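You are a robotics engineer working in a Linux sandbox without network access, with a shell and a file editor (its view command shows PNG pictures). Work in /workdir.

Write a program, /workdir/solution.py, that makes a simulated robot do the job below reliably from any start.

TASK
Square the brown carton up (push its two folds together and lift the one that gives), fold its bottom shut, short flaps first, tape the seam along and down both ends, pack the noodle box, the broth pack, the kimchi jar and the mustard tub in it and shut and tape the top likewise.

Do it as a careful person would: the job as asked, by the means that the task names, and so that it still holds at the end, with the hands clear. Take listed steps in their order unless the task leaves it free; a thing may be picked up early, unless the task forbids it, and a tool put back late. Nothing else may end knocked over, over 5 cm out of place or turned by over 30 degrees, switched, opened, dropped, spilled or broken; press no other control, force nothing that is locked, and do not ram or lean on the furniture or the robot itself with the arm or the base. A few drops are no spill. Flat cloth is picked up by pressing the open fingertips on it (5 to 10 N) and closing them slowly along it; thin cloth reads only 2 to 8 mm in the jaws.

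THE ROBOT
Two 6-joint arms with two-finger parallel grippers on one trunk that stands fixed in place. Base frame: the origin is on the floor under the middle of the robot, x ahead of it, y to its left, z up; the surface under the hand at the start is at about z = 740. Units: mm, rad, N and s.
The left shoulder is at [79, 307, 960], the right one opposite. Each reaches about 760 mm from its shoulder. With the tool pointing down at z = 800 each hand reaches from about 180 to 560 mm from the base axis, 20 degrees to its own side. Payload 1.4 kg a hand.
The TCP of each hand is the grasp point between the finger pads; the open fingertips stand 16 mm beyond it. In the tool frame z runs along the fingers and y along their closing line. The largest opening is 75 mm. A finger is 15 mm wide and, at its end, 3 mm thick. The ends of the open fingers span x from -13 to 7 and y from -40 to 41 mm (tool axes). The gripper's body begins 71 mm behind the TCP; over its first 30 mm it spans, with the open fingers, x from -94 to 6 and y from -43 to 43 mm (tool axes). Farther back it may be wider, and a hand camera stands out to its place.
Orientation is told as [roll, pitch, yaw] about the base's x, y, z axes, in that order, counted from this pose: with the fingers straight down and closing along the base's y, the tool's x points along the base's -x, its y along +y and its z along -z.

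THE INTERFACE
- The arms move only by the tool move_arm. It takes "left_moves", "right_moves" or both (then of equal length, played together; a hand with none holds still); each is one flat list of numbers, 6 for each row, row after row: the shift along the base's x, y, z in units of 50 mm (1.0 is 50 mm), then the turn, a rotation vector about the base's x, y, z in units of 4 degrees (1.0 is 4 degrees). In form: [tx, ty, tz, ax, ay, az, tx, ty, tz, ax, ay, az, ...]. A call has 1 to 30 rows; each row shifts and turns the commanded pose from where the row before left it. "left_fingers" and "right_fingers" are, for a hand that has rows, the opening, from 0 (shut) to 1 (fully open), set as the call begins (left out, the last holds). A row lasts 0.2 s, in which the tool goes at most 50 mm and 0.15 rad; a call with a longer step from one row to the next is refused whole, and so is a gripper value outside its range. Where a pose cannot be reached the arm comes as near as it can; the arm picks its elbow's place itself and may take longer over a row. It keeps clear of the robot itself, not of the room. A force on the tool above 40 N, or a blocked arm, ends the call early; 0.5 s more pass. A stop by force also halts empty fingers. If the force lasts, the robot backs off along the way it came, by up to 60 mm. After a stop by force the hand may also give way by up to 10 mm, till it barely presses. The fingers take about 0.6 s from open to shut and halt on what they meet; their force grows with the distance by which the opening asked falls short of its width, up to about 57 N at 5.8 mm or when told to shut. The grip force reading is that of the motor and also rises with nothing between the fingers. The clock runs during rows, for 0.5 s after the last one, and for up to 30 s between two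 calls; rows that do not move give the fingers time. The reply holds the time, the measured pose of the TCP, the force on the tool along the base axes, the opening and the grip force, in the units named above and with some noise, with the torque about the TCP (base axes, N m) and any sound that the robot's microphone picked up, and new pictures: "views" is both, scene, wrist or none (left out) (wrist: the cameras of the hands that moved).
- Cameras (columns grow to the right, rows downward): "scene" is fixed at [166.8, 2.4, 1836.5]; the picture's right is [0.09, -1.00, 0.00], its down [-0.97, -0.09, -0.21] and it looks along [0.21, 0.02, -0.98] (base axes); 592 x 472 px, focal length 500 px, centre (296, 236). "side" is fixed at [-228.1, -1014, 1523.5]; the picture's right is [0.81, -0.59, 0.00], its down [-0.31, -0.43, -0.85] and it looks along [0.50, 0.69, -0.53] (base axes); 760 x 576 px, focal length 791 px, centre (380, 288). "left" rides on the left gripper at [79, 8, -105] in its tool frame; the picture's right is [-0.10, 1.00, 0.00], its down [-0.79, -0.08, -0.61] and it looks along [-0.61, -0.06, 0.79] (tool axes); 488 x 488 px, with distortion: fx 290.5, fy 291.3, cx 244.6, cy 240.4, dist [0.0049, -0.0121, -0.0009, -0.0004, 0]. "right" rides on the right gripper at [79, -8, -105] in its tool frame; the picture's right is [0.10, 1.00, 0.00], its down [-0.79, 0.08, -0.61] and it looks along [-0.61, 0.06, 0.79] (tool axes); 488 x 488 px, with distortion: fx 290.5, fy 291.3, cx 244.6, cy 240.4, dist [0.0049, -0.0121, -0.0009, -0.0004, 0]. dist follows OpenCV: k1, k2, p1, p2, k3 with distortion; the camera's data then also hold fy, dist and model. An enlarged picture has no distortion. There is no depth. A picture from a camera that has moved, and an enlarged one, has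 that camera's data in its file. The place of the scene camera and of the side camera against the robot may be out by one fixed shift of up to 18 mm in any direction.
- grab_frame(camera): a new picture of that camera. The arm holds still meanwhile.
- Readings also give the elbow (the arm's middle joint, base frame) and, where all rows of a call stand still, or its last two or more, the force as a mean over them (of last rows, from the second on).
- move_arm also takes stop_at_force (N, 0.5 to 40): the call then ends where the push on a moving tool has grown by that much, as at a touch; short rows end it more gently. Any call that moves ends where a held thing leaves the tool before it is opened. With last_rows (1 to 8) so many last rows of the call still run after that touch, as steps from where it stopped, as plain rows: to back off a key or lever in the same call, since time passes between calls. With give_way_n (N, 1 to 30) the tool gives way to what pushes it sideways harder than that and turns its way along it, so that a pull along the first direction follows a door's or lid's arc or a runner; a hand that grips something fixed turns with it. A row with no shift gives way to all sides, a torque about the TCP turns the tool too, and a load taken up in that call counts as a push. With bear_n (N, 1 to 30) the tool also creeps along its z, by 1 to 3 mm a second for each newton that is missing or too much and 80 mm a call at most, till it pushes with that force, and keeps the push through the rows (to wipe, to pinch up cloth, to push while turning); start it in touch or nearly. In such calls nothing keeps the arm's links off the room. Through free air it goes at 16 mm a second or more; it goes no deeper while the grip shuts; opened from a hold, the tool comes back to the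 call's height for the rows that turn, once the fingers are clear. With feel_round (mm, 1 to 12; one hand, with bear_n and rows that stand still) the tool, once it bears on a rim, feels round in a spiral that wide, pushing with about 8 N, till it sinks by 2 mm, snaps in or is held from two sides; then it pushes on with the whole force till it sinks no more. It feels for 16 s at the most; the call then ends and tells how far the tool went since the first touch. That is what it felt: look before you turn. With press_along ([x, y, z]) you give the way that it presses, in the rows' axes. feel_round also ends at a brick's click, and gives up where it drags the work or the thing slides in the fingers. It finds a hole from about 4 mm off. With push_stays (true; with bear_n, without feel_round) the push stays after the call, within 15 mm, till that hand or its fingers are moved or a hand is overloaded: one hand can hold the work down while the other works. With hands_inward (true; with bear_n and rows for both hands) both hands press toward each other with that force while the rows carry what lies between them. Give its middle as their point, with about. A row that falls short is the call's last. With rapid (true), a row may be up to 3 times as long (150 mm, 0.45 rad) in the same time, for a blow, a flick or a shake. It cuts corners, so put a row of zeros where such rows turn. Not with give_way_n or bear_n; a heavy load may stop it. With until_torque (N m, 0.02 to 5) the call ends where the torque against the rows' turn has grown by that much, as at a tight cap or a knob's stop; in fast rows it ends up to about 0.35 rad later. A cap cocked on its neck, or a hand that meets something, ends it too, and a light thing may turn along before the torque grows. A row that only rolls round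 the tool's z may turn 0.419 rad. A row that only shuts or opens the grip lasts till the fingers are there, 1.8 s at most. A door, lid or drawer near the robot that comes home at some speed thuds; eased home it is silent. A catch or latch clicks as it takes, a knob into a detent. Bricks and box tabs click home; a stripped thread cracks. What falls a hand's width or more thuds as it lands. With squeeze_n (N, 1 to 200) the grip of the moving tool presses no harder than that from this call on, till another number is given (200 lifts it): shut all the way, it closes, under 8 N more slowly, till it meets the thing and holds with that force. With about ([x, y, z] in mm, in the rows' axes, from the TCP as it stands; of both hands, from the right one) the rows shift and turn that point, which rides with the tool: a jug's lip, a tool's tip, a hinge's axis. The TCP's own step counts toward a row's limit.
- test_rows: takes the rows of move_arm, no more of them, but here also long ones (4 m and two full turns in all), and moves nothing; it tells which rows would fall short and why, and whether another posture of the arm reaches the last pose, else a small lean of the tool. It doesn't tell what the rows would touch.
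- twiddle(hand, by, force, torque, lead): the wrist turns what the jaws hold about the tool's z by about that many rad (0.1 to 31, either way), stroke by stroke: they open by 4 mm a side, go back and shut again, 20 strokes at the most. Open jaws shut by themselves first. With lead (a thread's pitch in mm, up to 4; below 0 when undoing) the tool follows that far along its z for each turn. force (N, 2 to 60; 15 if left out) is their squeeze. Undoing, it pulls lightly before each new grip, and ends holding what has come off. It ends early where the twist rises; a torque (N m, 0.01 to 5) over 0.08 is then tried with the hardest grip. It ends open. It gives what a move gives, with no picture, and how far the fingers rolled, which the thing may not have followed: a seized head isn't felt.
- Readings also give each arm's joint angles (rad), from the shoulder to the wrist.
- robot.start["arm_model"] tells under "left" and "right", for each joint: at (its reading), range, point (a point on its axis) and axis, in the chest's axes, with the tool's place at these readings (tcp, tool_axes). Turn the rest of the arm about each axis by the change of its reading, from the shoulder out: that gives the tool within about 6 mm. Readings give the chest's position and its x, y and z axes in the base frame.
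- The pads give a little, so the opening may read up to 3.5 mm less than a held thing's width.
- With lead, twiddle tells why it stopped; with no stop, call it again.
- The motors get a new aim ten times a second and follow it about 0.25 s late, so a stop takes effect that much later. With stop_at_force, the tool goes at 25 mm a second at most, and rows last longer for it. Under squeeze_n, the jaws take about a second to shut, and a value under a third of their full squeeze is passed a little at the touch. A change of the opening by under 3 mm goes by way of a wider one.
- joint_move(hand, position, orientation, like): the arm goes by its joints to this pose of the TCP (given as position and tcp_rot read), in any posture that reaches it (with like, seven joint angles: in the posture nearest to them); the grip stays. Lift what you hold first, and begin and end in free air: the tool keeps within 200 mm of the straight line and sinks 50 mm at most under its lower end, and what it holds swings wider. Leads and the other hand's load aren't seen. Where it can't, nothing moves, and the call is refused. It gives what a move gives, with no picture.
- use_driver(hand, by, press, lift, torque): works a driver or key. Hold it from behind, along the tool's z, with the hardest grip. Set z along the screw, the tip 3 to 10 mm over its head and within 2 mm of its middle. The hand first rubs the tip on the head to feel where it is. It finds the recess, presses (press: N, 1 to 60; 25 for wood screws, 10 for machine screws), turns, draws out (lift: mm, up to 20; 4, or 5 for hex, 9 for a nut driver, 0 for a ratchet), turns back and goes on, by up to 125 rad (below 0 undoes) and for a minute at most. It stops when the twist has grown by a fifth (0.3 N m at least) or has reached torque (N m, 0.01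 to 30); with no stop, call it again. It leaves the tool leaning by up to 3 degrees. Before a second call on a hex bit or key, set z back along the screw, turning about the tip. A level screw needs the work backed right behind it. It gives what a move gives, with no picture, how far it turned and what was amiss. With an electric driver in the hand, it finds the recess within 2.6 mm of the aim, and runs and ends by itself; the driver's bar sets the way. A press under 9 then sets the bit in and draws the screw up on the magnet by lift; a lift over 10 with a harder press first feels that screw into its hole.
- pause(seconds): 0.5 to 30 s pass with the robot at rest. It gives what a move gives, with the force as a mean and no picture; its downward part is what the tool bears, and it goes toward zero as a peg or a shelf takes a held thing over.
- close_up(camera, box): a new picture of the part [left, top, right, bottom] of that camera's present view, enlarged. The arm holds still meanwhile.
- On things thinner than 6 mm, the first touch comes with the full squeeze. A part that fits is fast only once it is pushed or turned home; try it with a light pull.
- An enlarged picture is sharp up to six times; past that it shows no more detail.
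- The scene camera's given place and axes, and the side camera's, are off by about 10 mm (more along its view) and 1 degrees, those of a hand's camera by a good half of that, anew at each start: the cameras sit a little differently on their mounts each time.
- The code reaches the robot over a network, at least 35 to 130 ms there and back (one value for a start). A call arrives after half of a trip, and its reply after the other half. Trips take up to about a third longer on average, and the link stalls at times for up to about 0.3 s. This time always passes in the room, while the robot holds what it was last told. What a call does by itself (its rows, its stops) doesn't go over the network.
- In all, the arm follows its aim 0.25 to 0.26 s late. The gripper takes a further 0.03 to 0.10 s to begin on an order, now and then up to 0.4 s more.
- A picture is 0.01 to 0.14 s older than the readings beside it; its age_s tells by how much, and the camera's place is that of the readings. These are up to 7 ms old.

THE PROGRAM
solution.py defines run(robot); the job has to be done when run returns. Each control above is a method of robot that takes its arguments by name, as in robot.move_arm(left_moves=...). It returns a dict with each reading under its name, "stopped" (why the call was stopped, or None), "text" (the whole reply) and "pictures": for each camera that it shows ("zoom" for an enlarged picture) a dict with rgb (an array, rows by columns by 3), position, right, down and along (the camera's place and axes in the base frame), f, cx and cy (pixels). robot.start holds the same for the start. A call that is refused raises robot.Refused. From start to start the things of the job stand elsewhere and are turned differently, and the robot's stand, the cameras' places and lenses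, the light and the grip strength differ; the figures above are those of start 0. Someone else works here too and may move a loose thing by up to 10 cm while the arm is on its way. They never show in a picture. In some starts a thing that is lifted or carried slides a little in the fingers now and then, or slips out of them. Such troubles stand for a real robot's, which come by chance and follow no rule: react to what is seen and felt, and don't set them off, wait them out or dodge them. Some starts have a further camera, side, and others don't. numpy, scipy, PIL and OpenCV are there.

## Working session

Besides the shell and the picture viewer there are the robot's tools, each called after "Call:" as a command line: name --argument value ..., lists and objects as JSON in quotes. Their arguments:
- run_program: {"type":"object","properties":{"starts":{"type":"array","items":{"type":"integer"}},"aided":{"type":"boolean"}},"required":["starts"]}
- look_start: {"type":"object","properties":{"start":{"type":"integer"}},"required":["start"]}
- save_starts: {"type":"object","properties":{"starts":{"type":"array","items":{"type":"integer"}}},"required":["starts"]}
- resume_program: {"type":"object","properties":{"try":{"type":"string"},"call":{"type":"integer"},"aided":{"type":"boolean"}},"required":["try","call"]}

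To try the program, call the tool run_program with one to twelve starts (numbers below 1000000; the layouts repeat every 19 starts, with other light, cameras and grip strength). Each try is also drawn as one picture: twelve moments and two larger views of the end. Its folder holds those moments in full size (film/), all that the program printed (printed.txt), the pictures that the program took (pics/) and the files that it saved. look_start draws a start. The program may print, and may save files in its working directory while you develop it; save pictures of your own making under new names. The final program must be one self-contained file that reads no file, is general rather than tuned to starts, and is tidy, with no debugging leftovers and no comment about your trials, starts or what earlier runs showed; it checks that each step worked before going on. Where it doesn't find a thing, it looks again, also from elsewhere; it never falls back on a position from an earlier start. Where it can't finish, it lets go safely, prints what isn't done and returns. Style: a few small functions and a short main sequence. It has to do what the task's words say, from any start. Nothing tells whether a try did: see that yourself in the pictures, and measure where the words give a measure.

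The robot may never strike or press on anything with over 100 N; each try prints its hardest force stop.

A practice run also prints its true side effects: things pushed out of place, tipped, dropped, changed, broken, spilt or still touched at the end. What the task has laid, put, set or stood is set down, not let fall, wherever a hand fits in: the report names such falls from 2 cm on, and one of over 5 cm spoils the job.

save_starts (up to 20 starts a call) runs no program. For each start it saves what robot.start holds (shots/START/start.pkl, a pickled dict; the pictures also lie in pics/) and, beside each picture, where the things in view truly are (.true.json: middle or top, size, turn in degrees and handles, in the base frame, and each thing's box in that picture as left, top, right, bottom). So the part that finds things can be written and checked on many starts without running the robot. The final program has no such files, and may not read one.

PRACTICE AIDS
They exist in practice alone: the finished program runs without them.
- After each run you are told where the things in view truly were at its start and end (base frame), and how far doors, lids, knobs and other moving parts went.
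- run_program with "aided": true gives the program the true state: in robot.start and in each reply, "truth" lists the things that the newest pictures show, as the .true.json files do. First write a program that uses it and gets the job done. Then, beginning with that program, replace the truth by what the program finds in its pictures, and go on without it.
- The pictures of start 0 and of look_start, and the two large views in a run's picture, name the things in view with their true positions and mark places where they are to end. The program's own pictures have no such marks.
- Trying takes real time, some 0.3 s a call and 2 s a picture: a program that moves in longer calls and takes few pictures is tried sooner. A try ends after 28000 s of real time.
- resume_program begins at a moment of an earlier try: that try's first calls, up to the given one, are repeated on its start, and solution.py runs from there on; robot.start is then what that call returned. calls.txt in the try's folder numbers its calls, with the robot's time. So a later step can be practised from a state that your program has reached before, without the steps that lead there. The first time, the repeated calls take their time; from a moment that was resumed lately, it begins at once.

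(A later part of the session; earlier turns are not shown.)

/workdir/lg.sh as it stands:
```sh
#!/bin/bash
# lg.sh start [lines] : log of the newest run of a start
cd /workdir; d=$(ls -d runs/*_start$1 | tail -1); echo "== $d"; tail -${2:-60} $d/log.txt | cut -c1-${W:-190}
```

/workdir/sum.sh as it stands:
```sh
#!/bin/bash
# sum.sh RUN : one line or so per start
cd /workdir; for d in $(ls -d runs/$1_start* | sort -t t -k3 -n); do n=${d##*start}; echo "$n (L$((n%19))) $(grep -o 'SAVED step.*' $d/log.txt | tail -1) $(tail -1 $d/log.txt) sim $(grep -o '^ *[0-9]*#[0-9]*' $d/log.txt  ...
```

Call:
run_program --starts '[21,22,28,31,26,29]' --aided true

```text
start 21: the program ran to its end; ended at 890 s after 393 calls; force stops 3, the hardest at 43 N; side effects: none; picture: runs/069_start21/film.png
truly, at the start (base frame, mm): brown carton middle [384.0, -237.0, 742.0], turned -85.0 degrees; noodle box middle [444.0, 47.0, 757.0], turned 0.0 degrees; brown carton inside top [335.0, -241.0, 818.0], turned -85.0 degrees; broth pack middle [268.0, -35.0, 772.0], turned -41.0 degrees; kimchi jar middle [452.0, -50.0, 770.0], turned -175.0 degrees; mustard tub middle [586.0, 57.0, 760.0], turned -150.0 degrees; tie ring middle [308.0, 385.0, 746.0], turned -45.0 degrees; brown carton back bottom flap middle [303.0, -394.0, 751.0], turned to 0.0 degrees (shut 90.0, open 0.0); brown carton back wall middle [397.0, -386.0, 751.0], turned to 178.0 degrees (shut 90.0, open 0.0); brown carton right bottom flap middle [310.0, -429.0, 744.0], turned to -0.0 degrees (shut 90.0, open 0.0); brown carton front bottom flap middle [291.0, -244.0, 742.0], turned to 0.0 degrees (shut 90.0, open 0.0); brown carton left bottom flap middle [292.0, -209.0, 748.0], turned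 to 0.0 degrees (shut 90.0, open 0.0); brown carton right wall middle [400.0, -421.0, 744.0], turned to 2.0 degrees (shut 90.0, open 0.0); brown carton left wall middle [381.0, -202.0, 748.0], turned to 2.0 degrees (shut 90.0, open 0.0); splash pan middle [325.0, 210.0, 749.0], turned -78.0 degrees; brown carton back top flap middle [490.0, -378.0, 751.0], turned to 0.0 degrees (shut 90.0, open 0.0)
truly, at the end (base frame, mm): brown carton middle [477.0, -168.0, 797.0], turned -88.0 degrees; noodle box middle [425.0, -152.0, 764.0], turned 94.0 degrees; brown carton inside top [400.0, -171.0, 748.0], turned -88.0 degrees; broth pack middle [413.0, -150.0, 813.0], turned 6.0 degrees; kimchi jar middle [358.0, -163.0, 775.0], turned 29.0 degrees; mustard tub middle [356.0, -166.0, 825.0], turned 54.0 degrees; tie ring middle [308.0, 385.0, 746.0], turned -45.0 degrees; red tape gun middle [457.0, -562.0, 769.0], turned 38.0 degrees; brown carton right top flap middle [401.0, -247.0, 852.0], turned to 86.1 degrees (shut 90.0, open 0.0); brown carton right wall middle [404.0, -285.0, 797.0], turned to 87.6 degrees (shut 90.0, open 0.0); brown carton back top flap middle [323.0, -179.0, 891.0], turned to 0.2 degrees (shut 90.0, open 0.0); brown carton back wall middle [323.0, -179.0, 797.0], turned to 92.4 degrees (shut 90.0, open 0.0)
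truly, parts that move: brown carton back bottom flap turns from 90 (shut) to 0 (open) degrees: 0 at the start, -30.6 to 90.4 on the way, 90 at the end; brown carton back wall turns from 90 (shut) to 0 (open) degrees: 178 at the start, 45 to 178 on the way, 92.4 at the end; brown carton right bottom flap turns from 90 (shut) to 0 (open) degrees: -0 at the start, -0 to 153.5 on the way, 89.7 at the end; brown carton front bottom flap turns from 90 (shut) to 0 (open) degrees: 0 at the start, 0 to 90.4 on the way, 90 at the end; brown carton left bottom flap turns from 90 (shut) to 0 (open) degrees: 0 at the start, 0 to 152.8 on the way, 89.7 at the end; brown carton right wall turns from 90 (shut) to 0 (open) degrees: 2 at the start, 2 to 135.1 on the way, 87.6 at the end; brown carton left wall turns from 90 (shut) to 0 (open) degrees: 2 at the start, 2 to 135.1 on the way, 87.6 at the end; brown carton back top flap turns from 90 (shut) to 0 (open) degrees: 0 at the start, -0.9 to 3.2 on the way, 0.2 at the end
Mishap: stopped in row 21 (left hand): the force on the tool passed its limit at 42 N (the readings are from after the stop); the commanded pose is now the measured one
Mishap: stopped in row 21 (left hand): the force on the tool passed its limit at 43 N (the readings are from after the stop); the commanded pose is now the measured one
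Mishap: stopped in row 21 (left hand): the force on the tool passed its limit at 40 N (the readings are from after the stop); the commanded pose is now the measured one

start 22: the program ran to its end; ended at 1072 s after 503 calls; force stops 0; side effects: none; picture: runs/069_start22/film.png
truly, at the start (base frame, mm): brown carton middle [322.0, -197.0, 742.0], turned -68.0 degrees; noodle box middle [338.0, -7.0, 757.0], turned 1.0 degrees; brown carton inside top [276.0, -215.0, 818.0], turned -68.0 degrees; broth pack middle [545.0, 107.0, 772.0], turned -138.0 degrees; kimchi jar middle [426.0, 92.0, 770.0], turned 67.0 degrees; mustard tub middle [522.0, 223.0, 760.0], turned -3.0 degrees; tie ring middle [308.0, 435.0, 746.0], turned -45.0 degrees; brown carton left wall middle [309.0, -164.0, 748.0], turned to 2.0 degrees (shut 90.0, open 0.0); brown carton front bottom flap middle [235.0, -232.0, 742.0], turned to 0.0 degrees (shut 90.0, open 0.0); brown carton left bottom flap middle [226.0, -198.0, 748.0], turned to 0.0 degrees (shut 90.0, open 0.0); brown carton back wall middle [379.0, -336.0, 751.0], turned to 178.0 degrees (shut 90.0, open 0.0); splash pan middle [325.0, 260.0, 749.0], turned -78.0 degrees; brown carton back bottom flap middle [292.0, -371.0, 751.0], turned to 0.0 degrees (shut 90.0, open 0.0); brown carton left top flap middle [392.0, -130.0, 748.0], turned to 0.0 degrees (shut 90.0, open 0.0); brown carton front top flap middle [409.0, -162.0, 742.0], turned to 0.0 degrees (shut 90.0, open 0.0); cup washer foot middle [485.0, 385.0, 759.0], turned -90.0 degrees
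truly, at the end (base frame, mm): brown carton middle [449.0, -97.0, 797.0], turned -38.0 degrees; noodle box middle [413.0, -138.0, 764.0], turned 142.0 degrees; brown carton inside top [402.0, -158.0, 748.0], turned -38.0 degrees; kimchi jar middle [381.0, -198.0, 773.0], turned -41.0 degrees; mustard tub middle [386.0, -189.0, 823.0], turned -109.0 degrees; tie ring middle [308.0, 435.0, 746.0], turned -45.0 degrees; red tape gun middle [384.0, -525.0, 769.0], turned 7.0 degrees; brown carton back wall middle [360.0, -222.0, 797.0], turned to 92.5 degrees (shut 90.0, open 0.0); splash pan middle [325.0, 260.0, 749.0], turned -78.0 degrees; brown carton back top flap middle [384.0, -192.0, 853.0], turned to 90.2 degrees (shut 90.0, open 0.0); cup washer foot middle [485.0, 385.0, 759.0], turned -90.0 degrees; pickled radish pot middle [205.0, -895.0, 763.0], turned -90.0 degrees
truly, parts that move: brown carton left wall turns from 90 (shut) to 0 (open) degrees: 2 at the start, 2 to 135 on the way, 87.5 at the end; brown carton front bottom flap turns from 90 (shut) to 0 (open) degrees: 0 at the start, -1.5 to 90.7 on the way, 90 at the end; brown carton left bottom flap turns from 90 (shut) to 0 (open) degrees: 0 at the start, 0 to 161.2 on the way, 89.7 at the end; brown carton back wall turns from 90 (shut) to 0 (open) degrees: 178 at the start, 45 to 178 on the way, 92.5 at the end; brown carton back bottom flap turns from 90 (shut) to 0 (open) degrees: 0 at the start, -31.4 to 90.5 on the way, 90 at the end; brown carton left top flap turns from 90 (shut) to 0 (open) degrees: 0 at the start, 0 to 152.4 on the way, 91.9 at the end; brown carton front top flap turns from 90 (shut) to 0 (open) degrees: 0 at the start, -32.5 to 90.4 on the way, 90.4 at the end;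 brown carton right bottom flap turns from 90 (shut) to 0 (open) degrees: -0 at the start, -0 to 159.6 on the way, 89.7 at the end
Mishap: the broth pack is not where it was
Mishap: the broth pack would not go down to its place

start 28: the program ran to its end; ended at 430 s after 207 calls; force stops 0; side effects: none; picture: runs/069_start28/film.png
truly, at the start (base frame, mm): brown carton middle [452.0, -174.0, 742.0], turned -90.0 degrees; noodle box middle [439.0, 121.0, 757.0], turned 1.0 degrees; brown carton inside top [402.0, -175.0, 818.0], turned -90.0 degrees; broth pack middle [373.0, 21.0, 772.0], turned -75.0 degrees; kimchi jar middle [485.0, -4.0, 770.0], turned -62.0 degrees; mustard tub middle [613.0, 77.0, 760.0], turned 56.0 degrees; splash pan middle [375.0, 260.0, 749.0], turned -78.0 degrees; brown carton left bottom flap middle [362.0, -140.0, 748.0], turned to 0.0 degrees (shut 90.0, open 0.0); brown carton front bottom flap middle [358.0, -175.0, 742.0], turned to 0.0 degrees (shut 90.0, open 0.0); brown carton back bottom flap middle [359.0, -325.0, 751.0], turned to 0.0 degrees (shut 90.0, open 0.0); brown carton left wall middle [452.0, -139.0, 748.0], turned to 2.0 degrees (shut 90.0, open 0.0); brown carton right bottom flap middle [363.0, -360.0, 744.0], turned to -0.0 degrees (shut 90.0, open 0.0); brown carton back wall middle [453.0, -324.0, 751.0], turned to 178.0 degrees (shut 90.0, open 0.0); brown carton right wall middle [453.0, -360.0, 744.0], turned to 2.0 degrees (shut 90.0, open 0.0); brown carton left top flap middle [542.0, -139.0, 748.0], turned to 0.0 degrees (shut 90.0, open 0.0); brown carton front top flap middle [546.0, -174.0, 742.0], turned to 0.0 degrees (shut 90.0, open 0.0)
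truly, at the end (base frame, mm): brown carton middle [368.0, -238.0, 871.0], turned -29.0 degrees; noodle box middle [439.0, 121.0, 757.0], turned 1.0 degrees; brown carton inside top [404.0, -171.0, 921.0], turned -29.0 degrees; broth pack middle [308.0, 143.0, 772.0], turned -76.0 degrees; kimchi jar middle [500.0, 207.0, 770.0], turned -62.0 degrees; mustard tub middle [613.0, 77.0, 760.0], turned 56.0 degrees; tie ring middle [358.0, 435.0, 746.0], turned -45.0 degrees; red tape gun middle [440.0, -504.0, 769.0], turned 45.0 degrees; brown carton front bottom flap middle [386.0, -205.0, 927.0], turned to 90.5 degrees (shut 90.0, open 0.0); splash pan middle [375.0, 260.0, 749.0], turned -78.0 degrees; brown carton front top flap middle [368.0, -238.0, 778.0], turned to 0.9 degrees (shut 90.0, open 0.0); kimchi pot middle [165.0, -895.0, 763.0], turned -90.0 degrees; brown carton left bottom flap middle [342.0, -138.0, 919.0], turned to 97.1 degrees (shut 90.0, open 0.0)
truly, parts that move: brown carton left bottom flap turns from 90 (shut) to 0 (open) degrees: 0 at the start, 0 to 161.1 on the way, 97.1 at the end; brown carton front bottom flap turns from 90 (shut) to 0 (open) degrees: 0 at the start, -1.3 to 90.5 on the way, 90.5 at the end; brown carton back bottom flap turns from 90 (shut) to 0 (open) degrees: 0 at the start, -33.9 to 90.4 on the way, 90.4 at the end; brown carton left wall turns from 90 (shut) to 0 (open) degrees: 2 at the start, 2 to 135 on the way, 87.5 at the end; brown carton right bottom flap turns from 90 (shut) to 0 (open) degrees: -0 at the start, -0 to 157.4 on the way, 94.7 at the end; brown carton back wall turns from 90 (shut) to 0 (open) degrees: 178 at the start, 45 to 178 on the way, 92.5 at the end; brown carton right wall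 turns from 90 (shut) to 0 (open) degrees: 2 at the start, 2 to 135 on the way, 87.5 at the end; brown carton left top flap turns from 90 (shut) to 0 (open) degrees: 0 at the start, 0 to 0 on the way, 0 at the end
Mishap: the tape did not stick to the last end

start 31: the program ran to its end; ended at 939 s after 431 calls; force stops 2, the hardest at 57 N; side effects: none; picture: runs/069_start31/film.png
truly, at the start (base frame, mm): noodle box middle [423.0, 11.0, 757.0], turned -6.0 degrees; brown carton inside top [474.0, -176.0, 818.0], turned -90.0 degrees; broth pack middle [664.0, 64.0, 772.0], turned -131.0 degrees; kimchi jar middle [407.0, 102.0, 770.0], turned -3.0 degrees; mustard tub middle [571.0, 70.0, 760.0], turned -36.0 degrees; tie ring middle [408.0, 435.0, 746.0], turned -45.0 degrees; brown carton front bottom flap middle [429.0, -177.0, 742.0], turned to 0.0 degrees (shut 90.0, open 0.0); brown carton left bottom flap middle [433.0, -141.0, 748.0], turned to 0.0 degrees (shut 90.0, open 0.0); brown carton back bottom flap middle [430.0, -327.0, 751.0], turned to 0.0 degrees (shut 90.0, open 0.0); brown carton right bottom flap middle [434.0, -362.0, 744.0], turned to -0.0 degrees (shut 90.0, open 0.0); brown carton left wall middle [523.0, -141.0, 748.0], turned to 2.0 degrees (shut 90.0, open 0.0); splash pan middle [425.0, 260.0, 749.0], turned -78.0 degrees; brown carton back wall middle [524.0, -326.0, 751.0], turned to 178.0 degrees (shut 90.0, open 0.0); brown carton right wall middle [524.0, -361.0, 744.0], turned to 2.0 degrees (shut 90.0, open 0.0); brown carton left top flap middle [613.0, -140.0, 748.0], turned to 0.0 degrees (shut 90.0, open 0.0); brown carton front top flap middle [617.0, -175.0, 742.0], turned to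 0.0 degrees (shut 90.0, open 0.0)
truly, at the end (base frame, mm): brown carton middle [363.0, -174.0, 742.0], turned -113.0 degrees; noodle box middle [438.0, 25.0, 757.0], turned 171.0 degrees; brown carton inside top [317.0, -155.0, 818.0], turned -113.0 degrees; broth pack middle [664.0, 64.0, 772.0], turned -131.0 degrees; kimchi jar middle [407.0, 102.0, 770.0], turned -3.0 degrees; mustard tub middle [497.0, 136.0, 760.0], turned -36.0 degrees; brown carton right wall middle [318.0, -280.0, 819.0], turned to 87.5 degrees (shut 90.0, open 0.0); tie ring middle [408.0, 435.0, 746.0], turned -45.0 degrees; brown carton right bottom flap middle [286.0, -225.0, 820.0], turned to 91.4 degrees (shut 90.0, open 0.0); brown carton back wall middle [360.0, -180.0, 895.0], turned to 92.5 degrees (shut 90.0, open 0.0); red tape gun middle [486.0, -518.0, 769.0], turned 44.0 degrees; brown carton back bottom flap middle [309.0, -158.0, 857.0], turned to 90.2 degrees (shut 90.0, open 0.0); brown carton back top flap middle [447.0, -216.0, 894.0], turned to 1.5 degrees (shut 90.0, open 0.0); splash pan middle [425.0, 260.0, 749.0], turned -78.0 degrees
truly, parts that move: brown carton front bottom flap turns from 90 (shut) to 0 (open) degrees: 0 at the start, -1.2 to 90.7 on the way, 90.3 at the end; brown carton left bottom flap turns from 90 (shut) to 0 (open) degrees: 0 at the start, 0 to 161.4 on the way, 93.6 at the end; brown carton back bottom flap turns from 90 (shut) to 0 (open) degrees: 0 at the start, -34.1 to 90.5 on the way, 90.2 at the end; brown carton right bottom flap turns from 90 (shut) to 0 (open) degrees: -0 at the start, -0 to 157.9 on the way, 91.4 at the end; brown carton left wall turns from 90 (shut) to 0 (open) degrees: 2 at the start, 2 to 135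 on the way, 87.5 at the end; brown carton back wall turns from 90 (shut) to 0 (open) degrees: 178 at the start, 45 to 178 on the way, 92.5 at the end; brown carton right wall turns from 90 (shut) to 0 (open) degrees: 2 at the start, 2 to 135.1 on the way, 87.5 at the end; brown carton left top flap turns from 90 (shut) to 0 (open) degrees: 0 at the start, 0 to 15.6 on the way, 2.3 at the end
Mishap: the tape did not stick to the last end
Mishap: the right hand cannot grip the noodle box
Mishap: stopped in row 5 (right hand): the force on the tool passed its limit at 53 N (the readings are from after the stop); the commanded pose is now the measured one
Mishap: stopped in row 5 (right hand): the force on the tool passed its limit at 57 N (the readings are from after the stop); the commanded pose is now the measured one

start 26: the program ran to its end; ended at 566 s after 258 calls; force stops 0; side effects: none; picture: runs/069_start26/film.png
truly, at the start (base frame, mm): brown carton middle [450.0, -175.0, 742.0], turned -90.0 degrees; noodle box middle [385.0, 100.0, 757.0], turned -2.0 degrees; brown carton inside top [400.0, -175.0, 818.0], turned -90.0 degrees; broth pack middle [310.0, -22.0, 772.0], turned 151.0 degrees; kimchi jar middle [523.0, 57.0, 770.0], turned 16.0 degrees; mustard tub middle [563.0, 163.0, 760.0], turned 17.0 degrees; brown carton left bottom flap middle [360.0, -140.0, 748.0], turned to 0.0 degrees (shut 90.0, open 0.0); brown carton front bottom flap middle [356.0, -175.0, 742.0], turned to 0.0 degrees (shut 90.0, open 0.0); tie ring middle [358.0, 435.0, 746.0], turned -45.0 degrees; brown carton left wall middle [450.0, -140.0, 748.0], turned to 2.0 degrees (shut 90.0, open 0.0); brown carton back bottom flap middle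 [356.0, -325.0, 751.0], turned to 0.0 degrees (shut 90.0, open 0.0); brown carton back wall middle [450.0, -325.0, 751.0], turned to 178.0 degrees (shut 90.0, open 0.0); splash pan middle [375.0, 260.0, 749.0], turned -78.0 degrees; brown carton left top flap middle [540.0, -140.0, 748.0], turned to 0.0 degrees (shut 90.0, open 0.0); brown carton front top flap middle [544.0, -175.0, 742.0], turned to 0.0 degrees (shut 90.0, open 0.0); brown carton back top flap middle [544.0, -325.0, 751.0], turned to 0.0 degrees (shut 90.0, open 0.0)
truly, at the end (base frame, mm): brown carton middle [511.0, -168.0, 797.0], turned -92.0 degrees; noodle box middle [385.0, 102.0, 757.0], turned -1.0 degrees; brown carton inside top [434.0, -165.0, 748.0], turned -92.0 degrees; broth pack middle [523.0, 249.0, 772.0], turned 166.0 degrees; kimchi jar middle [487.0, 182.0, 770.0], turned 17.0 degrees; mustard tub middle [563.0, 163.0, 760.0], turned 17.0 degrees; tie ring middle [358.0, 435.0, 746.0], turned -45.0 degrees; brown carton right top flap middle [430.0, -283.0, 887.0], turned to -4.1 degrees (shut 90.0, open 0.0); red tape gun middle [470.0, -545.0, 769.0], turned 40.0 degrees; brown carton right wall middle [430.0, -280.0, 797.0], turned to 87.4 degrees (shut 90.0, open 0.0); brown carton back top flap middle [357.0, -169.0, 891.0], turned to 0.8 degrees (shut 90.0, open 0.0); splash pan middle [375.0, 260.0, 749.0], turned -78.0 degrees
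truly, parts that move: brown carton left bottom flap turns from 90 (shut) to 0 (open) degrees: 0 at the start, 0 to 160.2 on the way, 93.3 at the end; brown carton front bottom flap turns from 90 (shut) to 0 (open) degrees: 0 at the start, -1.3 to 90.5 on the way, 90.3 at the end; brown carton left wall turns from 90 (shut) to 0 (open) degrees: 2 at the start, 2 to 135 on the way, 87.4 at the end; brown carton back bottom flap turns from 90 (shut) to 0 (open) degrees: 0 at the start, -31.5 to 90.5 on the way, 90.1 at the end; brown carton back wall turns from 90 (shut) to 0 (open) degrees: 178 at the start, 45 to 178 on the way, 92.6 at the end; brown carton left top flap turns from 90 (shut) to 0 (open) degrees: 0 at the start, -13.1 to 41.7 on the way, 1 at the end; brown carton front top flap turns from 90 (shut) to 0 (open) degrees: 0 at the start, -1.2 to 5.3 on the way, 0.9 at the end; brown carton back top flap turns from 90 (shut) to 0 (open) degrees: 0 at the start, -0.7 to 3.1 on the way, 0.8 at the end

start 29: the program ran to its end; ended at 696 s after 322 calls; force stops 0; side effects: none; picture: runs/069_start29/film.png
truly, at the start (base frame, mm): brown carton middle [450.0, -175.0, 742.0], turned -90.0 degrees; noodle box middle [396.0, 88.0, 757.0], turned 0.0 degrees; brown carton inside top [400.0, -175.0, 818.0], turned -90.0 degrees; broth pack middle [619.0, 63.0, 772.0], turned -35.0 degrees; kimchi jar middle [408.0, -4.0, 770.0], turned -122.0 degrees; mustard tub middle [546.0, 166.0, 760.0], turned 133.0 degrees; tie ring middle [358.0, 435.0, 746.0], turned -45.0 degrees; brown carton back bottom flap middle [356.0, -325.0, 751.0], turned to 0.0 degrees (shut 90.0, open 0.0); brown carton front bottom flap middle [356.0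, -175.0, 742.0], turned to 0.0 degrees (shut 90.0, open 0.0); brown carton left bottom flap middle [360.0, -140.0, 748.0], turned to 0.0 degrees (shut 90.0, open 0.0); brown carton right bottom flap middle [360.0, -360.0, 744.0], turned to -0.0 degrees (shut 90.0, open 0.0); splash pan middle [375.0, 260.0, 749.0], turned -78.0 degrees; brown carton back wall middle [450.0, -325.0, 751.0], turned to 178.0 degrees (shut 90.0, open 0.0); brown carton left wall middle [450.0, -140.0, 748.0], turned to 2.0 degrees (shut 90.0, open 0.0); brown carton right wall middle [450.0, -360.0, 744.0], turned to 2.0 degrees (shut 90.0, open 0.0); cup washer foot middle [535.0, 385.0, 759.0], turned -90.0 degrees
truly, at the end (base frame, mm): brown carton middle [486.0, -183.0, 797.0], turned -89.0 degrees; noodle box middle [435.0, -162.0, 764.0], turned -88.0 degrees; brown carton inside top [410.0, -184.0, 748.0], turned -89.0 degrees; broth pack middle [541.0, 98.0, 772.0], turned -35.0 degrees; kimchi jar middle [514.0, 253.0, 770.0], turned -112.0 degrees; mustard tub middle [546.0, 166.0, 760.0], turned 133.0 degrees; brown carton left wall middle [407.0, -75.0, 797.0], turned to 87.6 degrees (shut 90.0, open 0.0); brown carton left top flap middle [407.0, -75.0, 887.0], turned to -0.0 degrees (shut 90.0, open 0.0); brown carton left bottom flap middle [410.0, -114.0, 746.0], turned to 89.9 degrees (shut 90.0, open 0.0); brown carton front top flap middle [487.0, -183.0, 891.0], turned to -0.2 degrees (shut 90.0, open 0.0); brown carton front bottom flap middle [448.0, -184.0, 742.0], turned to 90.2 degrees (shut 90.0, open 0.0); splash pan middle [375.0, 260.0, 749.0], turned -78.0 degrees; carton leaflet middle [727.0, -239.0, 873.0], turned -92.0 degrees; cup washer leaflet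 middle [745.0, 365.0, 873.0], turned -90.0 degrees; cup washer foot middle [535.0, 385.0, 759.0], turned -90.0 degrees; brown carton back bottom flap middle [371.0, -191.0, 742.0], turned to 90.2 degrees (shut 90.0, open 0.0)
truly, parts that move: brown carton back bottom flap turns from 90 (shut) to 0 (open) degrees: 0 at the start, -29.9 to 90.5 on the way, 90.2 at the end; brown carton front bottom flap turns from 90 (shut) to 0 (open) degrees: 0 at the start, -1.2 to 90.4 on the way, 90.2 at the end; brown carton left bottom flap turns from 90 (shut) to 0 (open) degrees: 0 at the start, 0 to 152.4 on the way, 89.9 at the end; brown carton right bottom flap turns from 90 (shut) to 0 (open) degrees: -0 at the start, -0 to 156.3 on the way, 89.8 at the end; brown carton back wall turns from 90 (shut) to 0 (open) degrees: 178 at the start, 45 to 178 on the way, 92.4 at the end; brown carton left wall turns from 90 (shut) to 0 (open) degrees: 2 at the start, 2 to 135.1 on the way, 87.6 at the end; brown carton right wall turns from 90 (shut) to 0 (open) degrees: 2 at the start, 2 to 135.1 on the way, 87.6 at the end; brown carton back top flap turns from 90 (shut) to 0 (open) degrees: 0 at the start, -0.5 to 2.2 on the way, 1.2 at the end
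Mishap: stopped in row 9 (left hand): the held thing left the tool; the commanded pose is now the measured one
Mishap: the kimchi jar slipped out of the fingers
Mishap: stopped in row 7 (right hand): the held thing left the tool; the commanded pose is now the measured one
Mishap: stopped in row 9 (left hand): the held thing left the tool; the commanded pose is now the measured one
```

```bash
cd /workdir && W=170 ./sum.sh 069; for s in 21 26 28; do W=170 ./lg.sh $s 22; done
```

```text
21 (L2) SAVED step 12 real time 1092 sim 889#392
     824#364 fold_short_flaps 115.50 FAILED Failed stopped in row 21 (left hand): the force on the tool passed its limit at 42 N (the readings are from after the stop); t
     850#374 fold_short_flaps 115.50 FAILED Failed stopped in row 21 (left hand): the force on the tool passed its limit at 43 N (the readings are from after the stop); t
     876#384 fold_short_flaps 115.50 FAILED Failed stopped in row 21 (left hand): the force on the tool passed its limit at 40 N (the readings are from after the stop); t
22 (L3) SAVED step 16 real time 1370 sim 1072#503
     588#274 pick_up r broth pack (0.00,[ 0  0 45],R) 965.50 FAILED Failed the broth pack is not where it was
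     625#290 let_go r 60 852.22 FAILED Failed the broth pack would not go down to its place
26 (L7) SAVED step 6 real time 731 sim 566#257
28 (L9) SAVED step 5 real time 571 sim 429#206
     406#193 tape 187.00 6 FAILED Failed the tape did not stick to the last end
     429#206 find_carton  FAILED Failed the carton is not in any shape that it should have
29 (L10) SAVED step 9 real time 902 sim 696#321
      80#34 let_go l 40 FAILED Failed the kimchi jar slipped out of the fingers
     345#143 take  FAILED Failed stopped in row 7 (right hand): the held thing left the tool; the commanded pose is now the measured one
     690#320 pack broth pack FAILED Failed stopped in row 9 (left hand): the held thing left the tool; the commanded pose is now the measured one
     696#321 let_go l 40 FAILED Failed the broth pack slipped out of the fingers
31 (L12) SAVED step 8 real time 1182 sim 938#430
     414#190 tape 187.00 6 FAILED Failed the tape did not stick to the last end
     781#364 pack noodle box FAILED Failed the right hand cannot grip the noodle box
     836#387 pack noodle box FAILED Failed stopped in row 5 (right hand): the force on the tool passed its limit at 53 N (the readings are from after the stop); the comma
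     914#420 pack noodle box FAILED Failed stopped in row 5 (right hand): the force on the tool passed its limit at 57 N (the readings are from after the stop); the comma
== runs/069_start21
806#358 let_go r 60 848.60 -> None [ 360 -163  821]
811#361 find_carton  -> F(400,-160,740|92) h190 misfit 2.9 rW=88
811#361 pack mustard tub -> None 
812#362 ======== SAVED step 12
824#364 fold_short_flaps 115.50 FAILED Failed stopped in row 21 (left hand): the force on the tool passed its limit at 42 N (the readings are from after the stop); the co
837#371 back_off  -> None 
837#372 find_carton  -> F(400,-158,740|92) h190 misfit 6.7 rW=88 rT=78
850#374 fold_short_flaps 115.50 FAILED Failed stopped in row 21 (left hand): the force on the tool passed its limit at 43 N (the readings are from after the stop); the co
863#381 back_off  -> None 
863#382 find_carton  -> F(399,-163,740|93) h190 misfit 6.7 rW=88 rT=79
876#384 fold_short_flaps 115.50 FAILED Failed stopped in row 21 (left hand): the force on the tool passed its limit at 40 N (the readings are from after the stop); the co
889#391 back_off  -> None 
889#392 find_carton  -> F(397,-160,740|92) h190 misfit 6.8 rW=88 rT=86
Traceback (most recent call last):
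  File "solution.py", line 1636, in run
    driver(scene, *[globals().get(getattr(s, '__name__', ''), s) for s in step])
    ~~~~~~^^^^^^^^^^^^^^^^^^^^^^^^^^^^^^^^^^^^^^^^^^^^^^^^^^^^^^^^^^^^^^^^^^^^^^
  File "solution.py", line 1440, in persist
    raise Failed('it failed %d times' % TRIES)
<run_path>.Failed: it failed 3 times

real time 1092
== runs/069_start26
442#209 find_carton  -> F(395,-166,740|89) h190 misfit 1.7 rB=96 fB=90 bB=90
458#215 lay_down  -> None 
463#217 find_carton (,,,) (,,,) -> F(322,-185,740|89) h190 misfit 4.0 1.4 rW=87 rB=94 bB=90
478#223 swivel 187.00 F(400,-170,740|93) 6 -> None 
483#225 find_carton  -> F(386,-163,740|85) h190 misfit 2.0 rW=87 rB=94 rT=6
498#231 swivel 187.00 F(400,-170,740|93) 6 -> None 
503#233 find_carton  -> F(400,-165,740|90) h190 misfit 2.6 rW=87 rB=93 rT=9
519#239 lay_down  -> None 
524#241 find_carton (,,,) (,,,) -> F(428,-60,740|70) h190 misfit 3.6 2.6 
540#247 swivel 187.00 F(400,-170,740|93) 6 -> None 
545#249 find_carton  -> F(402,-168,740|87) h190 misfit 1.7 rW=87 rT=-9
561#255 lay_down  -> None 
566#257 find_carton (,,,) (,,,) -> F(430,-172,740|89) h190 misfit 4.2 1.9 rW=87 rT=-4
Traceback (most recent call last):
  File "solution.py", line 1636, in run
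    driver(scene, *[globals().get(getattr(s, '__name__', ''), s) for s in step])
    ~~~~~~^^^^^^^^^^^^^^^^^^^^^^^^^^^^^^^^^^^^^^^^^^^^^^^^^^^^^^^^^^^^^^^^^^^^^^
  File "solution.py", line 1450, in change
    raise Failed('the carton stayed as it was')
<run_path>.Failed: the carton stayed as it was

real time 731
== runs/069_start28
360#160 along_top -99 -99 -> 1 F(395,-171,927|147) roller[ -6 -15  -2] at[-98  -1  12]
362#162 along_top -86 -72 -> 1 F(395,-171,927|147) roller[ -6 -15  -2] at[-77   1  12]
376#172 along_top -57 55 -> 7 F(395,-171,927|147) roller[ -6 -15  -2] at[55 -1 14]
383#177 along_top 68 101 -> 2 F(395,-171,927|147) roller[ -6 -15  -2] at[99  0 16]
384#178 gauge [-0 -0 -1] [ 0  0 14] -> None F(395,-171,927|147) roller[ -7 -16  -2] at[107  -1  14]
389#182 bear r [ 287 -103  912] R [ 1 -1  0] [165  19  64] 5 -> [ 301 -110  911] 
394#188 down_last_end  -> 1 F(395,-171,927|147) roller[ -7 -16  -2] at[ 98  -1 -49]
406#193 tape 187.00 6 FAILED Failed the tape did not stick to the last end
422#200 put_down  -> None F(385,-579,745|43) w59.8
429#204 back_off  -> None 
429#206 find_carton  FAILED Failed the carton is not in any shape that it should have
  File "solution.py", line 1439, in persist
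    scene.find_carton()
    ~~~~~~~~~~~~~~~~~^^
  File "solution.py", line 1513, in g
    try: r = f(*a, **k)
             ~^^^^^^^^^
  File "solution.py", line 656, in find_carton
    raise Failed('the carton is not in any shape that it should have')
<run_path>.Failed: the carton is not in any shape that it should have

real time 571
```

```bash
cd /workdir && grep -n -B6 -A14 "held thing left" runs/069_start29/moves.txt | cut -c1-175 | head -90; grep -A12 -B3 "slipped out" runs/069_start29/log.txt | head -40 | cut -c1-170
```

```text
17- 47#24 move_aside l tip[369 119 873] F[-0 -0 -1] w58  
18- 50#25 look l tip[ 180  536 1007] F[1 1 1] w58 | r tip[ 179 -534 1005] F[ 1 -1  0] w75  BOX[ 450 -175  742   90] rW=2
19- 65#27 pick_up l tip[409   0 853] F[-2  1  1] w75  BOX[ 450 -175  742   90] lW=2
20- 67#29 pick_up l tip[406   3 823] F[-1 -0 -0] w75  
21- 68#31 pick_up l tip[408   3 789] F[-0 -0  0] w75  
22- 72#32 grip l tip[408   3 787] F[0 0 1] w53  
23: 74#33 move_aside l tip[456  77 870] F[-2  0 -0] w35 stopped in row 9 (left hand): the held thing left the tool; the commanded pose is now the measured one 
24- 80#34 put_back l tip[406   2 802] F[ 2 -2  6] w0  
25- 81#35 grip l tip[404   4 802] F[ 0 -1  5] w30  
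26- 82#36 shift l tip[407   3 842] F[ 1  0 -2] w30  
27- 83#37 back_off l tip[407   3 842] F[ 0 -0 -1] w30  
28- 88#38 back_off l tip[ 180  535 1006] F[2 0 1] w30  BOX[ 450 -175  742   90] rW=2
29-104#40 pick_up l tip[409 -27 854] F[-2  2 -0] w75  BOX[ 450 -175  742   90] lW=2
30-106#42 pick_up l tip[406 -24 822] F[ 1 -2  0] w75  
31-107#44 pick_up l tip[409 -25 790] F[-1  1 -0] w75  
32-110#45 grip l tip[408 -24 789] F[-1  0 -0] w53  
33-115#46 move_aside l tip[513 252 802] F[ 0  1 -1] w53  BOX[ 450 -250  746   90] rW=2 lW=2
34-117#47 grip l tip[513 252 787] F[1 1 5] w53  
35-120#48 grip l tip[513 252 787] F[1 0 4] w53  
36-121#49 grip l tip[512 253 786] F[-1 -0  1] w63  
37-122#50 shift l tip[512 253 828] F[-0 -0 -1] w63  
--
104-330#134 release r tip[ 426 -569  854] F[-0  0 -1] w60  BOX[ 356 -237  871  148] rW=87 rB=94 fB=51 bB=50
105-336#135 sight r tip[ 444 -552  829] F[-0 -0 -0] w75  
106-338#137 sight r tip[ 442 -559  831] F[-1  1  0] w75  
107-339#139 sight r tip[ 440 -560  797] F[ 0 -0  1] w75  
108-341#141 seize r tip[ 440 -558  758] F[0 1 1] w50  BOX[ 356 -237  871  148] rW=87 rB=94 fB=51
109-343#142 grip r tip[ 440 -559  758] F[-1  1  2] w22  
110:345#143 take r tip[ 448 -553  883] F[ 0 -0 -1] w0 stopped in row 7 (right hand): the held thing left the tool; the commanded pose is now the measured one BOX[ 356 -237  87
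111-346#144 grip r tip[ 448 -553  883] F[-1 -1 -1] w30  
112-347#145 shift r tip[ 433 -565  923] F[ 0  1 -1] w30  BOX[ 356 -237  871  148] rW=87 lB=92 rB=94 fB=51 bB=50
113-349#146 back_off r tip[ 434 -564 1036] F[ 0  0 -0] w30  BOX[ 356 -237  871  148] rW=87 rB=94 fB=51 bB=50
114-352#147 back_off r tip[ 181 -535 1008] F[ 0 -1  1] w30  BOX[ 356 -237  871  148] lW=87 lB=92 rB=94 fB=51
115-359#149 swivel l tip[ 267  -78 1019] F[ 1 -1  1] w0 | r tip[ 538 -256 1018] F[-1  0 -0] w0  BOX[ 399 -173  871  148] rW=87 lW=87 lB=92 rB=94 fB=51 bB=50
116-360#150 squeeze l tip[285 -90 904] F[-0  0  1] w0 | r tip[ 519 -243  903] F[1 0 1] w0  
117-362#151 squeeze l tip[ 308 -105  905] F[-6  6 -1] w0 | r tip[ 497 -230  903] F[ 7 -4 -1] w0  BOX[ 399 -174  872  148] rW=87 lW=87 lB=92 rB=94 fB=51 bB=50
118-366#152 squeeze l tip[ 313 -102  904] F[-5  2  2] w0 | r tip[ 492 -242  902] F[ 7 -5 -0] w0  BOX[ 399 -178  871  144] rW=87 lW=87 lB=92 rB=94 fB=51 bB=50
119-367#153 squeeze l tip[291 -81 902] F[ 1 -1 -1] w0 | r tip[ 510 -260  902] F[-2  2 -0] w0  BOX[ 398 -177  871  143] rW=87 lW=87 lB=92 rB=94 fB=51 bB=50
120-369#154 swivel l tip[ 274  -69 1016] F[ 0  1 -1] w0 | r tip[ 526 -272 1019] F[-1 -0  0] w0  
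121-374#155 look l tip[ 178  534 1008] F[0 1 1] w0 | r tip[ 180 -534 1007] F[ 1  0 -0] w0  BOX[ 348 -236  871  143] rW=87 lB=92 rB=94 fB=51
122-379#157 sight r tip[ 440 -559  834] F[0 0 0] w75  BOX[ 348 -236  871  143] rW=87 rB=94 fB=51 bB=50
123-381#159 sight r tip[ 445 -564  833] F[-1  1  0] w75  
124-382#161 sight r tip[ 443 -565  798] F[ 0 -2  1] w75  
--
259-665#310 pack r tip[ 428 -178  956] F[-0 -0 -1] w58  BOX[ 410 -187  797   91] rW=88 lW=88
260-669#311 look r tip[ 164 -539  998] F[-1  0 -1] w58  BOX[ 486 -183  797   91] rW=88
261-680#314 pick_up l tip[589  86 842] F[ 0 -0  0] w75  BOX[ 486 -183  797   91] lW=88
262-682#316 pick_up l tip[608  74 808] F[ 1 -1  0] w75  
263-683#318 pick_up l tip[622  64 779] F[-3  1 -1] w75  
264-688#319 grip l tip[623  63 779] F[ 1 -0  2] w40  
265:690#320 move_aside l tip[554  35 873] F[ 1 -1 -1] w22 stopped in row 9 (left hand): the held thing left the tool; the commanded pose is now the measured one 
266-696#321 put_back l tip[622  64 791] F[ 3 -1 -0] w0  
 65#28   wrist kimchi j F(405,3,749|0) true ([408.0, -4.0, 770.0], -122.0, 0)
 67#30   wrist kimchi j F(407,3,746|-0) true ([408.0, -4.0, 770.0], -122.0, 0)
 72#32 pick_up l kimchi jar (0.00,[ 0  0 41],R) 875 -> 745.95 w52.8 mount[-2 -1 -4]
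 80#34 let_go l 40 FAILED Failed the kimchi jar slipped out of the fingers
 80#34 back_off  FAILED Failed the kimchi jar slipped out of the fingers
 80#34 square_up  FAILED Failed the kimchi jar slipped out of the fingers
 88#38 back_off  -> None 
 88#39 find_carton () (,,,) -> F(451,-246,740|91) h9 misfit 1.1 10.2 rW=2
 88#39 plan_move kimchi jar -> ((0.00,[ 0  0 41],R),F(512,252,740|-0)) 
104#41   wrist kimchi j F(406,-24,747|-1) true ([408.0, -31.0, 770.0], -112.0, 0)
106#43   wrist kimchi j F(408,-24,746|-0) true ([408.0, -31.0, 770.0], -112.0, 0)
110#45 pick_up l kimchi jar (0.00,[ 0  0 41],R) 875 -> 745.82 w53.0 mount[-2 -1 -4]
121#49 let_go l 40 -> None [512 253 786]
127#53 find_carton  -> F(451,-245,740|91) h9 misfit 1.1 rW=2
141#58 drag F(400,-185,740|90) -> None 
146#60 find_carton  -> F(402,-191,740|87) h9 misfit 1.0 rW=2
176#74 pry r [409   6 741] [ 394 -389  743] R [0 1 0] -> [ 396 -378  749] 
204#84 square_up  -> None 
--
682#317   wrist broth pa F(622,64,737|-36) true ([619.0, 63.0, 772.0], -35.0, 0)
688#319 pick_up l broth pack (3.00,[ 0  0 39],R) 875 -> 739.00 w40.2 mount[-2 -1 -5]
690#320 pack broth pack FAILED Failed stopped in row 9 (left hand): the held thing left the tool; the commanded pose is now the measured one
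696#321 let_go l 40 FAILED Failed the broth pack slipped out of the fingers
696#321 back_off  FAILED Failed the broth pack slipped out of the fingers
  File "solution.py", line 1513, in g
    try: r = f(*a, **k)
             ~^^^^^^^^^
  File "solution.py", line 838, in let_go
    check(hand.width > 25, 'the %s slipped out of the fingers' % hand.holds)
    ~~~~~^^^^^^^^^^^^^^^^^^^^^^^^^^^^^^^^^^^^^^^^^^^^^^^^^^^^^^^^^^^^^^^^^^^
  File "solution.py", line 27, in check
    raise Failed(complaint)
<run_path>.Failed: the broth pack slipped out of the fingers

real time 902
```

```bash
cd /workdir && for s in 26 21 22 29 31; do echo "-- $s"; grep -E "lay_down|squeeze" runs/069_start$s/moves.txt | head -0; n=$(grep -m1 "lay_down" runs/069_start$s/log.txt | sed 's/.*#\([0-9]*\) .*/\1/'); awk -v n=$n '{split($1,a,"#"); if (a[2]>=n-5 && a[2]<=n) print}' runs/069_start$s/moves.txt | cut -c1-200; grep -A1 -m1 "lay_down" runs/069_start$s/log.txt | tail -1 | cut -c1-150; done
```

```text
-- 26
447#210 lay_down l tip[356  -3 991] F[1 0 1] w0 | r tip[ 351 -325  991] F[-1  1 -1] w0  BOX[ 321 -159  871   89] lW=87 lB=97 rB=96
448#211 squeeze l tip[355 -26 861] F[-0  0  1] w0 | r tip[ 350 -302  862] F[-0 -1  1] w0  
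450#212 squeeze l tip[354 -54 865] F[-0  6  0] w0 | r tip[ 349 -278  863] F[ 0 -5  0] w0  BOX[ 321 -159  872   89] lW=87 lB=97 rB=96
455#213 squeeze l tip[414 -86 871] F[0 1 0] w0 | r tip[ 413 -253  869] F[ 0 -0 -0] w0  BOX[ 403 -184  797   88] lW=87 lB=94 rB=94
457#214 squeeze l tip[414 -43 859] F[ 2 -0  0] w0 | r tip[ 412 -296  859] F[-2  0 -0] w0  BOX[ 403 -184  797   89] lW=87 lB=94 rB=94
458#215 lay_down l tip[408  -5 990] F[-1  0 -0] w0 | r tip[ 412 -336  987] F[-0  0 -2] w0  
463#217 find_carton (,,,) (,,,) -> F(322,-185,740|89) h190 misfit 4.0 1.4 rW=87 rB=94 bB=90
-- 21
493#228 lay_down l tip[355   0 992] F[ 1 -0  1] w0 | r tip[ 346 -320  990] F[-0 -0  1] w0  BOX[ 396 -172  871   87] rW=87 lW=87 lB=92 rB=92
495#229 squeeze l tip[355 -19 865] F[-0  0  2] w0 | r tip[ 348 -299  865] F[-0  0  0] w0  
497#230 squeeze l tip[355 -43 865] F[0 6 1] w0 | r tip[ 348 -276  863] F[ 0 -8  1] w0  BOX[ 398 -170  871   86] rW=87 lW=87 lB=92 rB=92
502#231 squeeze l tip[411 -54 864] F[-2  9  2] w0 | r tip[ 414 -284  862] F[ 1 -7  1] w0  BOX[ 411 -174  818   93] rW=87 lW=87 lB=91 rB=91
503#232 squeeze l tip[412 -24 860] F[ 2 -1 -1] w0 | r tip[ 413 -313  860] F[-1  1 -0] w0  
505#233 lay_down l tip[412  -3 989] F[-1 -0  0] w0 | r tip[ 413 -338  990] F[-1  1 -1] w0  
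509#235 find_carton (,,,) (,,,) -> F(373,-171,740|96) h157 misfit 2.8 5.6 rW=87
-- 22
454#217 lay_down l tip[354  -6 990] F[-1  1 -1] w0 | r tip[ 353 -327  991] F[-1  0 -0] w0  BOX[ 399 -168  871   89] rW=87 lW=87 lB=97 rB=96
455#218 squeeze l tip[355 -24 862] F[-0 -1  2] w0 | r tip[ 351 -304  864] F[-0 -0  0] w0  
457#219 squeeze l tip[353 -51 865] F[-1  7  1] w0 | r tip[ 352 -283  863] F[-1 -7  1] w0  BOX[ 400 -168  871   89] rW=87 lW=87 lB=97 rB=96
461#220 squeeze l tip[411 -54 861] F[-0  8  2] w0 | r tip[ 411 -284  861] F[ 0 -8  3] w0  BOX[ 421 -170  818   91] rW=87 lW=87 lB=95 rB=94
463#221 squeeze l tip[414 -26 858] F[ 2 -1  0] w0 | r tip[ 411 -314  859] F[-2  0  0] w0  
464#222 lay_down l tip[411  -3 989] F[ 0 -0 -0] w0 | r tip[ 409 -338  990] F[ 0 -0 -1] w0  
469#224 find_carton (,,,) (,,,) -> F(382,-174,740|92) h157 misfit 3.0 4.8 rB=94
-- 29
548#252 lay_down l tip[353  -8 990] F[-0 -1 -0] w0 | r tip[ 366 -329  990] F[-1  0  0] w0  BOX[ 402 -173  871   91] rW=88 lW=88 lB=92 rB=94
550#253 squeeze l tip[353 -29 864] F[-0 -0  1] w0 | r tip[ 366 -308  864] F[-1  0  0] w0  
552#254 squeeze l tip[356 -50 861] F[-1  8  2] w0 | r tip[ 366 -286  861] F[ 0 -9 -1] w0  BOX[ 404 -172  872   92] rW=88 lW=88 lB=92 rB=94
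556#255 squeeze l tip[412 -84 893] F[ 2  9 14] w0 | r tip[ 407 -246  894] F[-1  0 11] w0  BOX[ 384 -191  818  114] rW=88 lW=88 rB=92
558#256 squeeze l tip[412 -39 860] F[ 1 -0 -0] w0 | r tip[ 400 -280  893] F[-2  0 13] w0  
560#257 lay_down l tip[412  -4 990] F[ 2 -1  0] w0 | r tip[ 424 -358  956] F[ 2 -0  0] w0  BOX[ 387 -197  818  114] rW=88 lW=88 rB=92
564#259 find_carton (,,,) (,,,) -> F(358,-208,740|115) h157 misfit 2.6 7.1 rW=88 rB=92
-- 31
622#300 lay_down l tip[371  20 994] F[1 0 1] w0 | r tip[ 374 -302  990] F[-0 -0 -0] w0  BOX[ 415 -142  871   89] rW=88 lW=88 lB=97 rB=95
624#301 squeeze l tip[370  -1 865] F[0 0 2] w0 | r tip[ 377 -281  862] F[ 0 -1  1] w0  
626#302 squeeze l tip[372 -31 869] F[ 0  6 -1] w0 | r tip[ 374 -254  864] F[-1 -4  0] w0  BOX[ 416 -140  872   89] rW=88 lW=88 lB=97 rB=95
631#303 squeeze l tip[439 -69 872] F[ 2 -2 -1] w0 | r tip[ 439 -230  870] F[ 1 -1 -0] w0  BOX[ 370 -164  797   69] rW=88 lW=88 lB=94 rB=92
633#304 squeeze l tip[436 -27 859] F[ 1 -1  0] w0 | r tip[ 439 -273  860] F[-1  0 -0] w0  
634#305 lay_down l tip[439  17 990] F[ 2 -1  2] w0 | r tip[ 439 -316  986] F[ 0 -1 -1] w0  
639#307 find_carton (,,,) (,,,) -> F(372,-161,740|71) h190 misfit 4.9 3.0 rW=88 rB=92
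```

```bash
cd /workdir && for s in 28 31 22 26; do echo "-- $s"; grep ROLLER runs/069_start$s/moves.txt | sed 's/ r tip\[[^]]*\]//; s/ w22//; s/BOX.*//' | awk 'NR>=8 && NR<=52' | cut -c5-75 | paste - - | column -t -s$'\t' | cut -c1-160; done 2>/dev/null | head -100
```

```text
-- 28
-- 31
-- 22
-- 26
```

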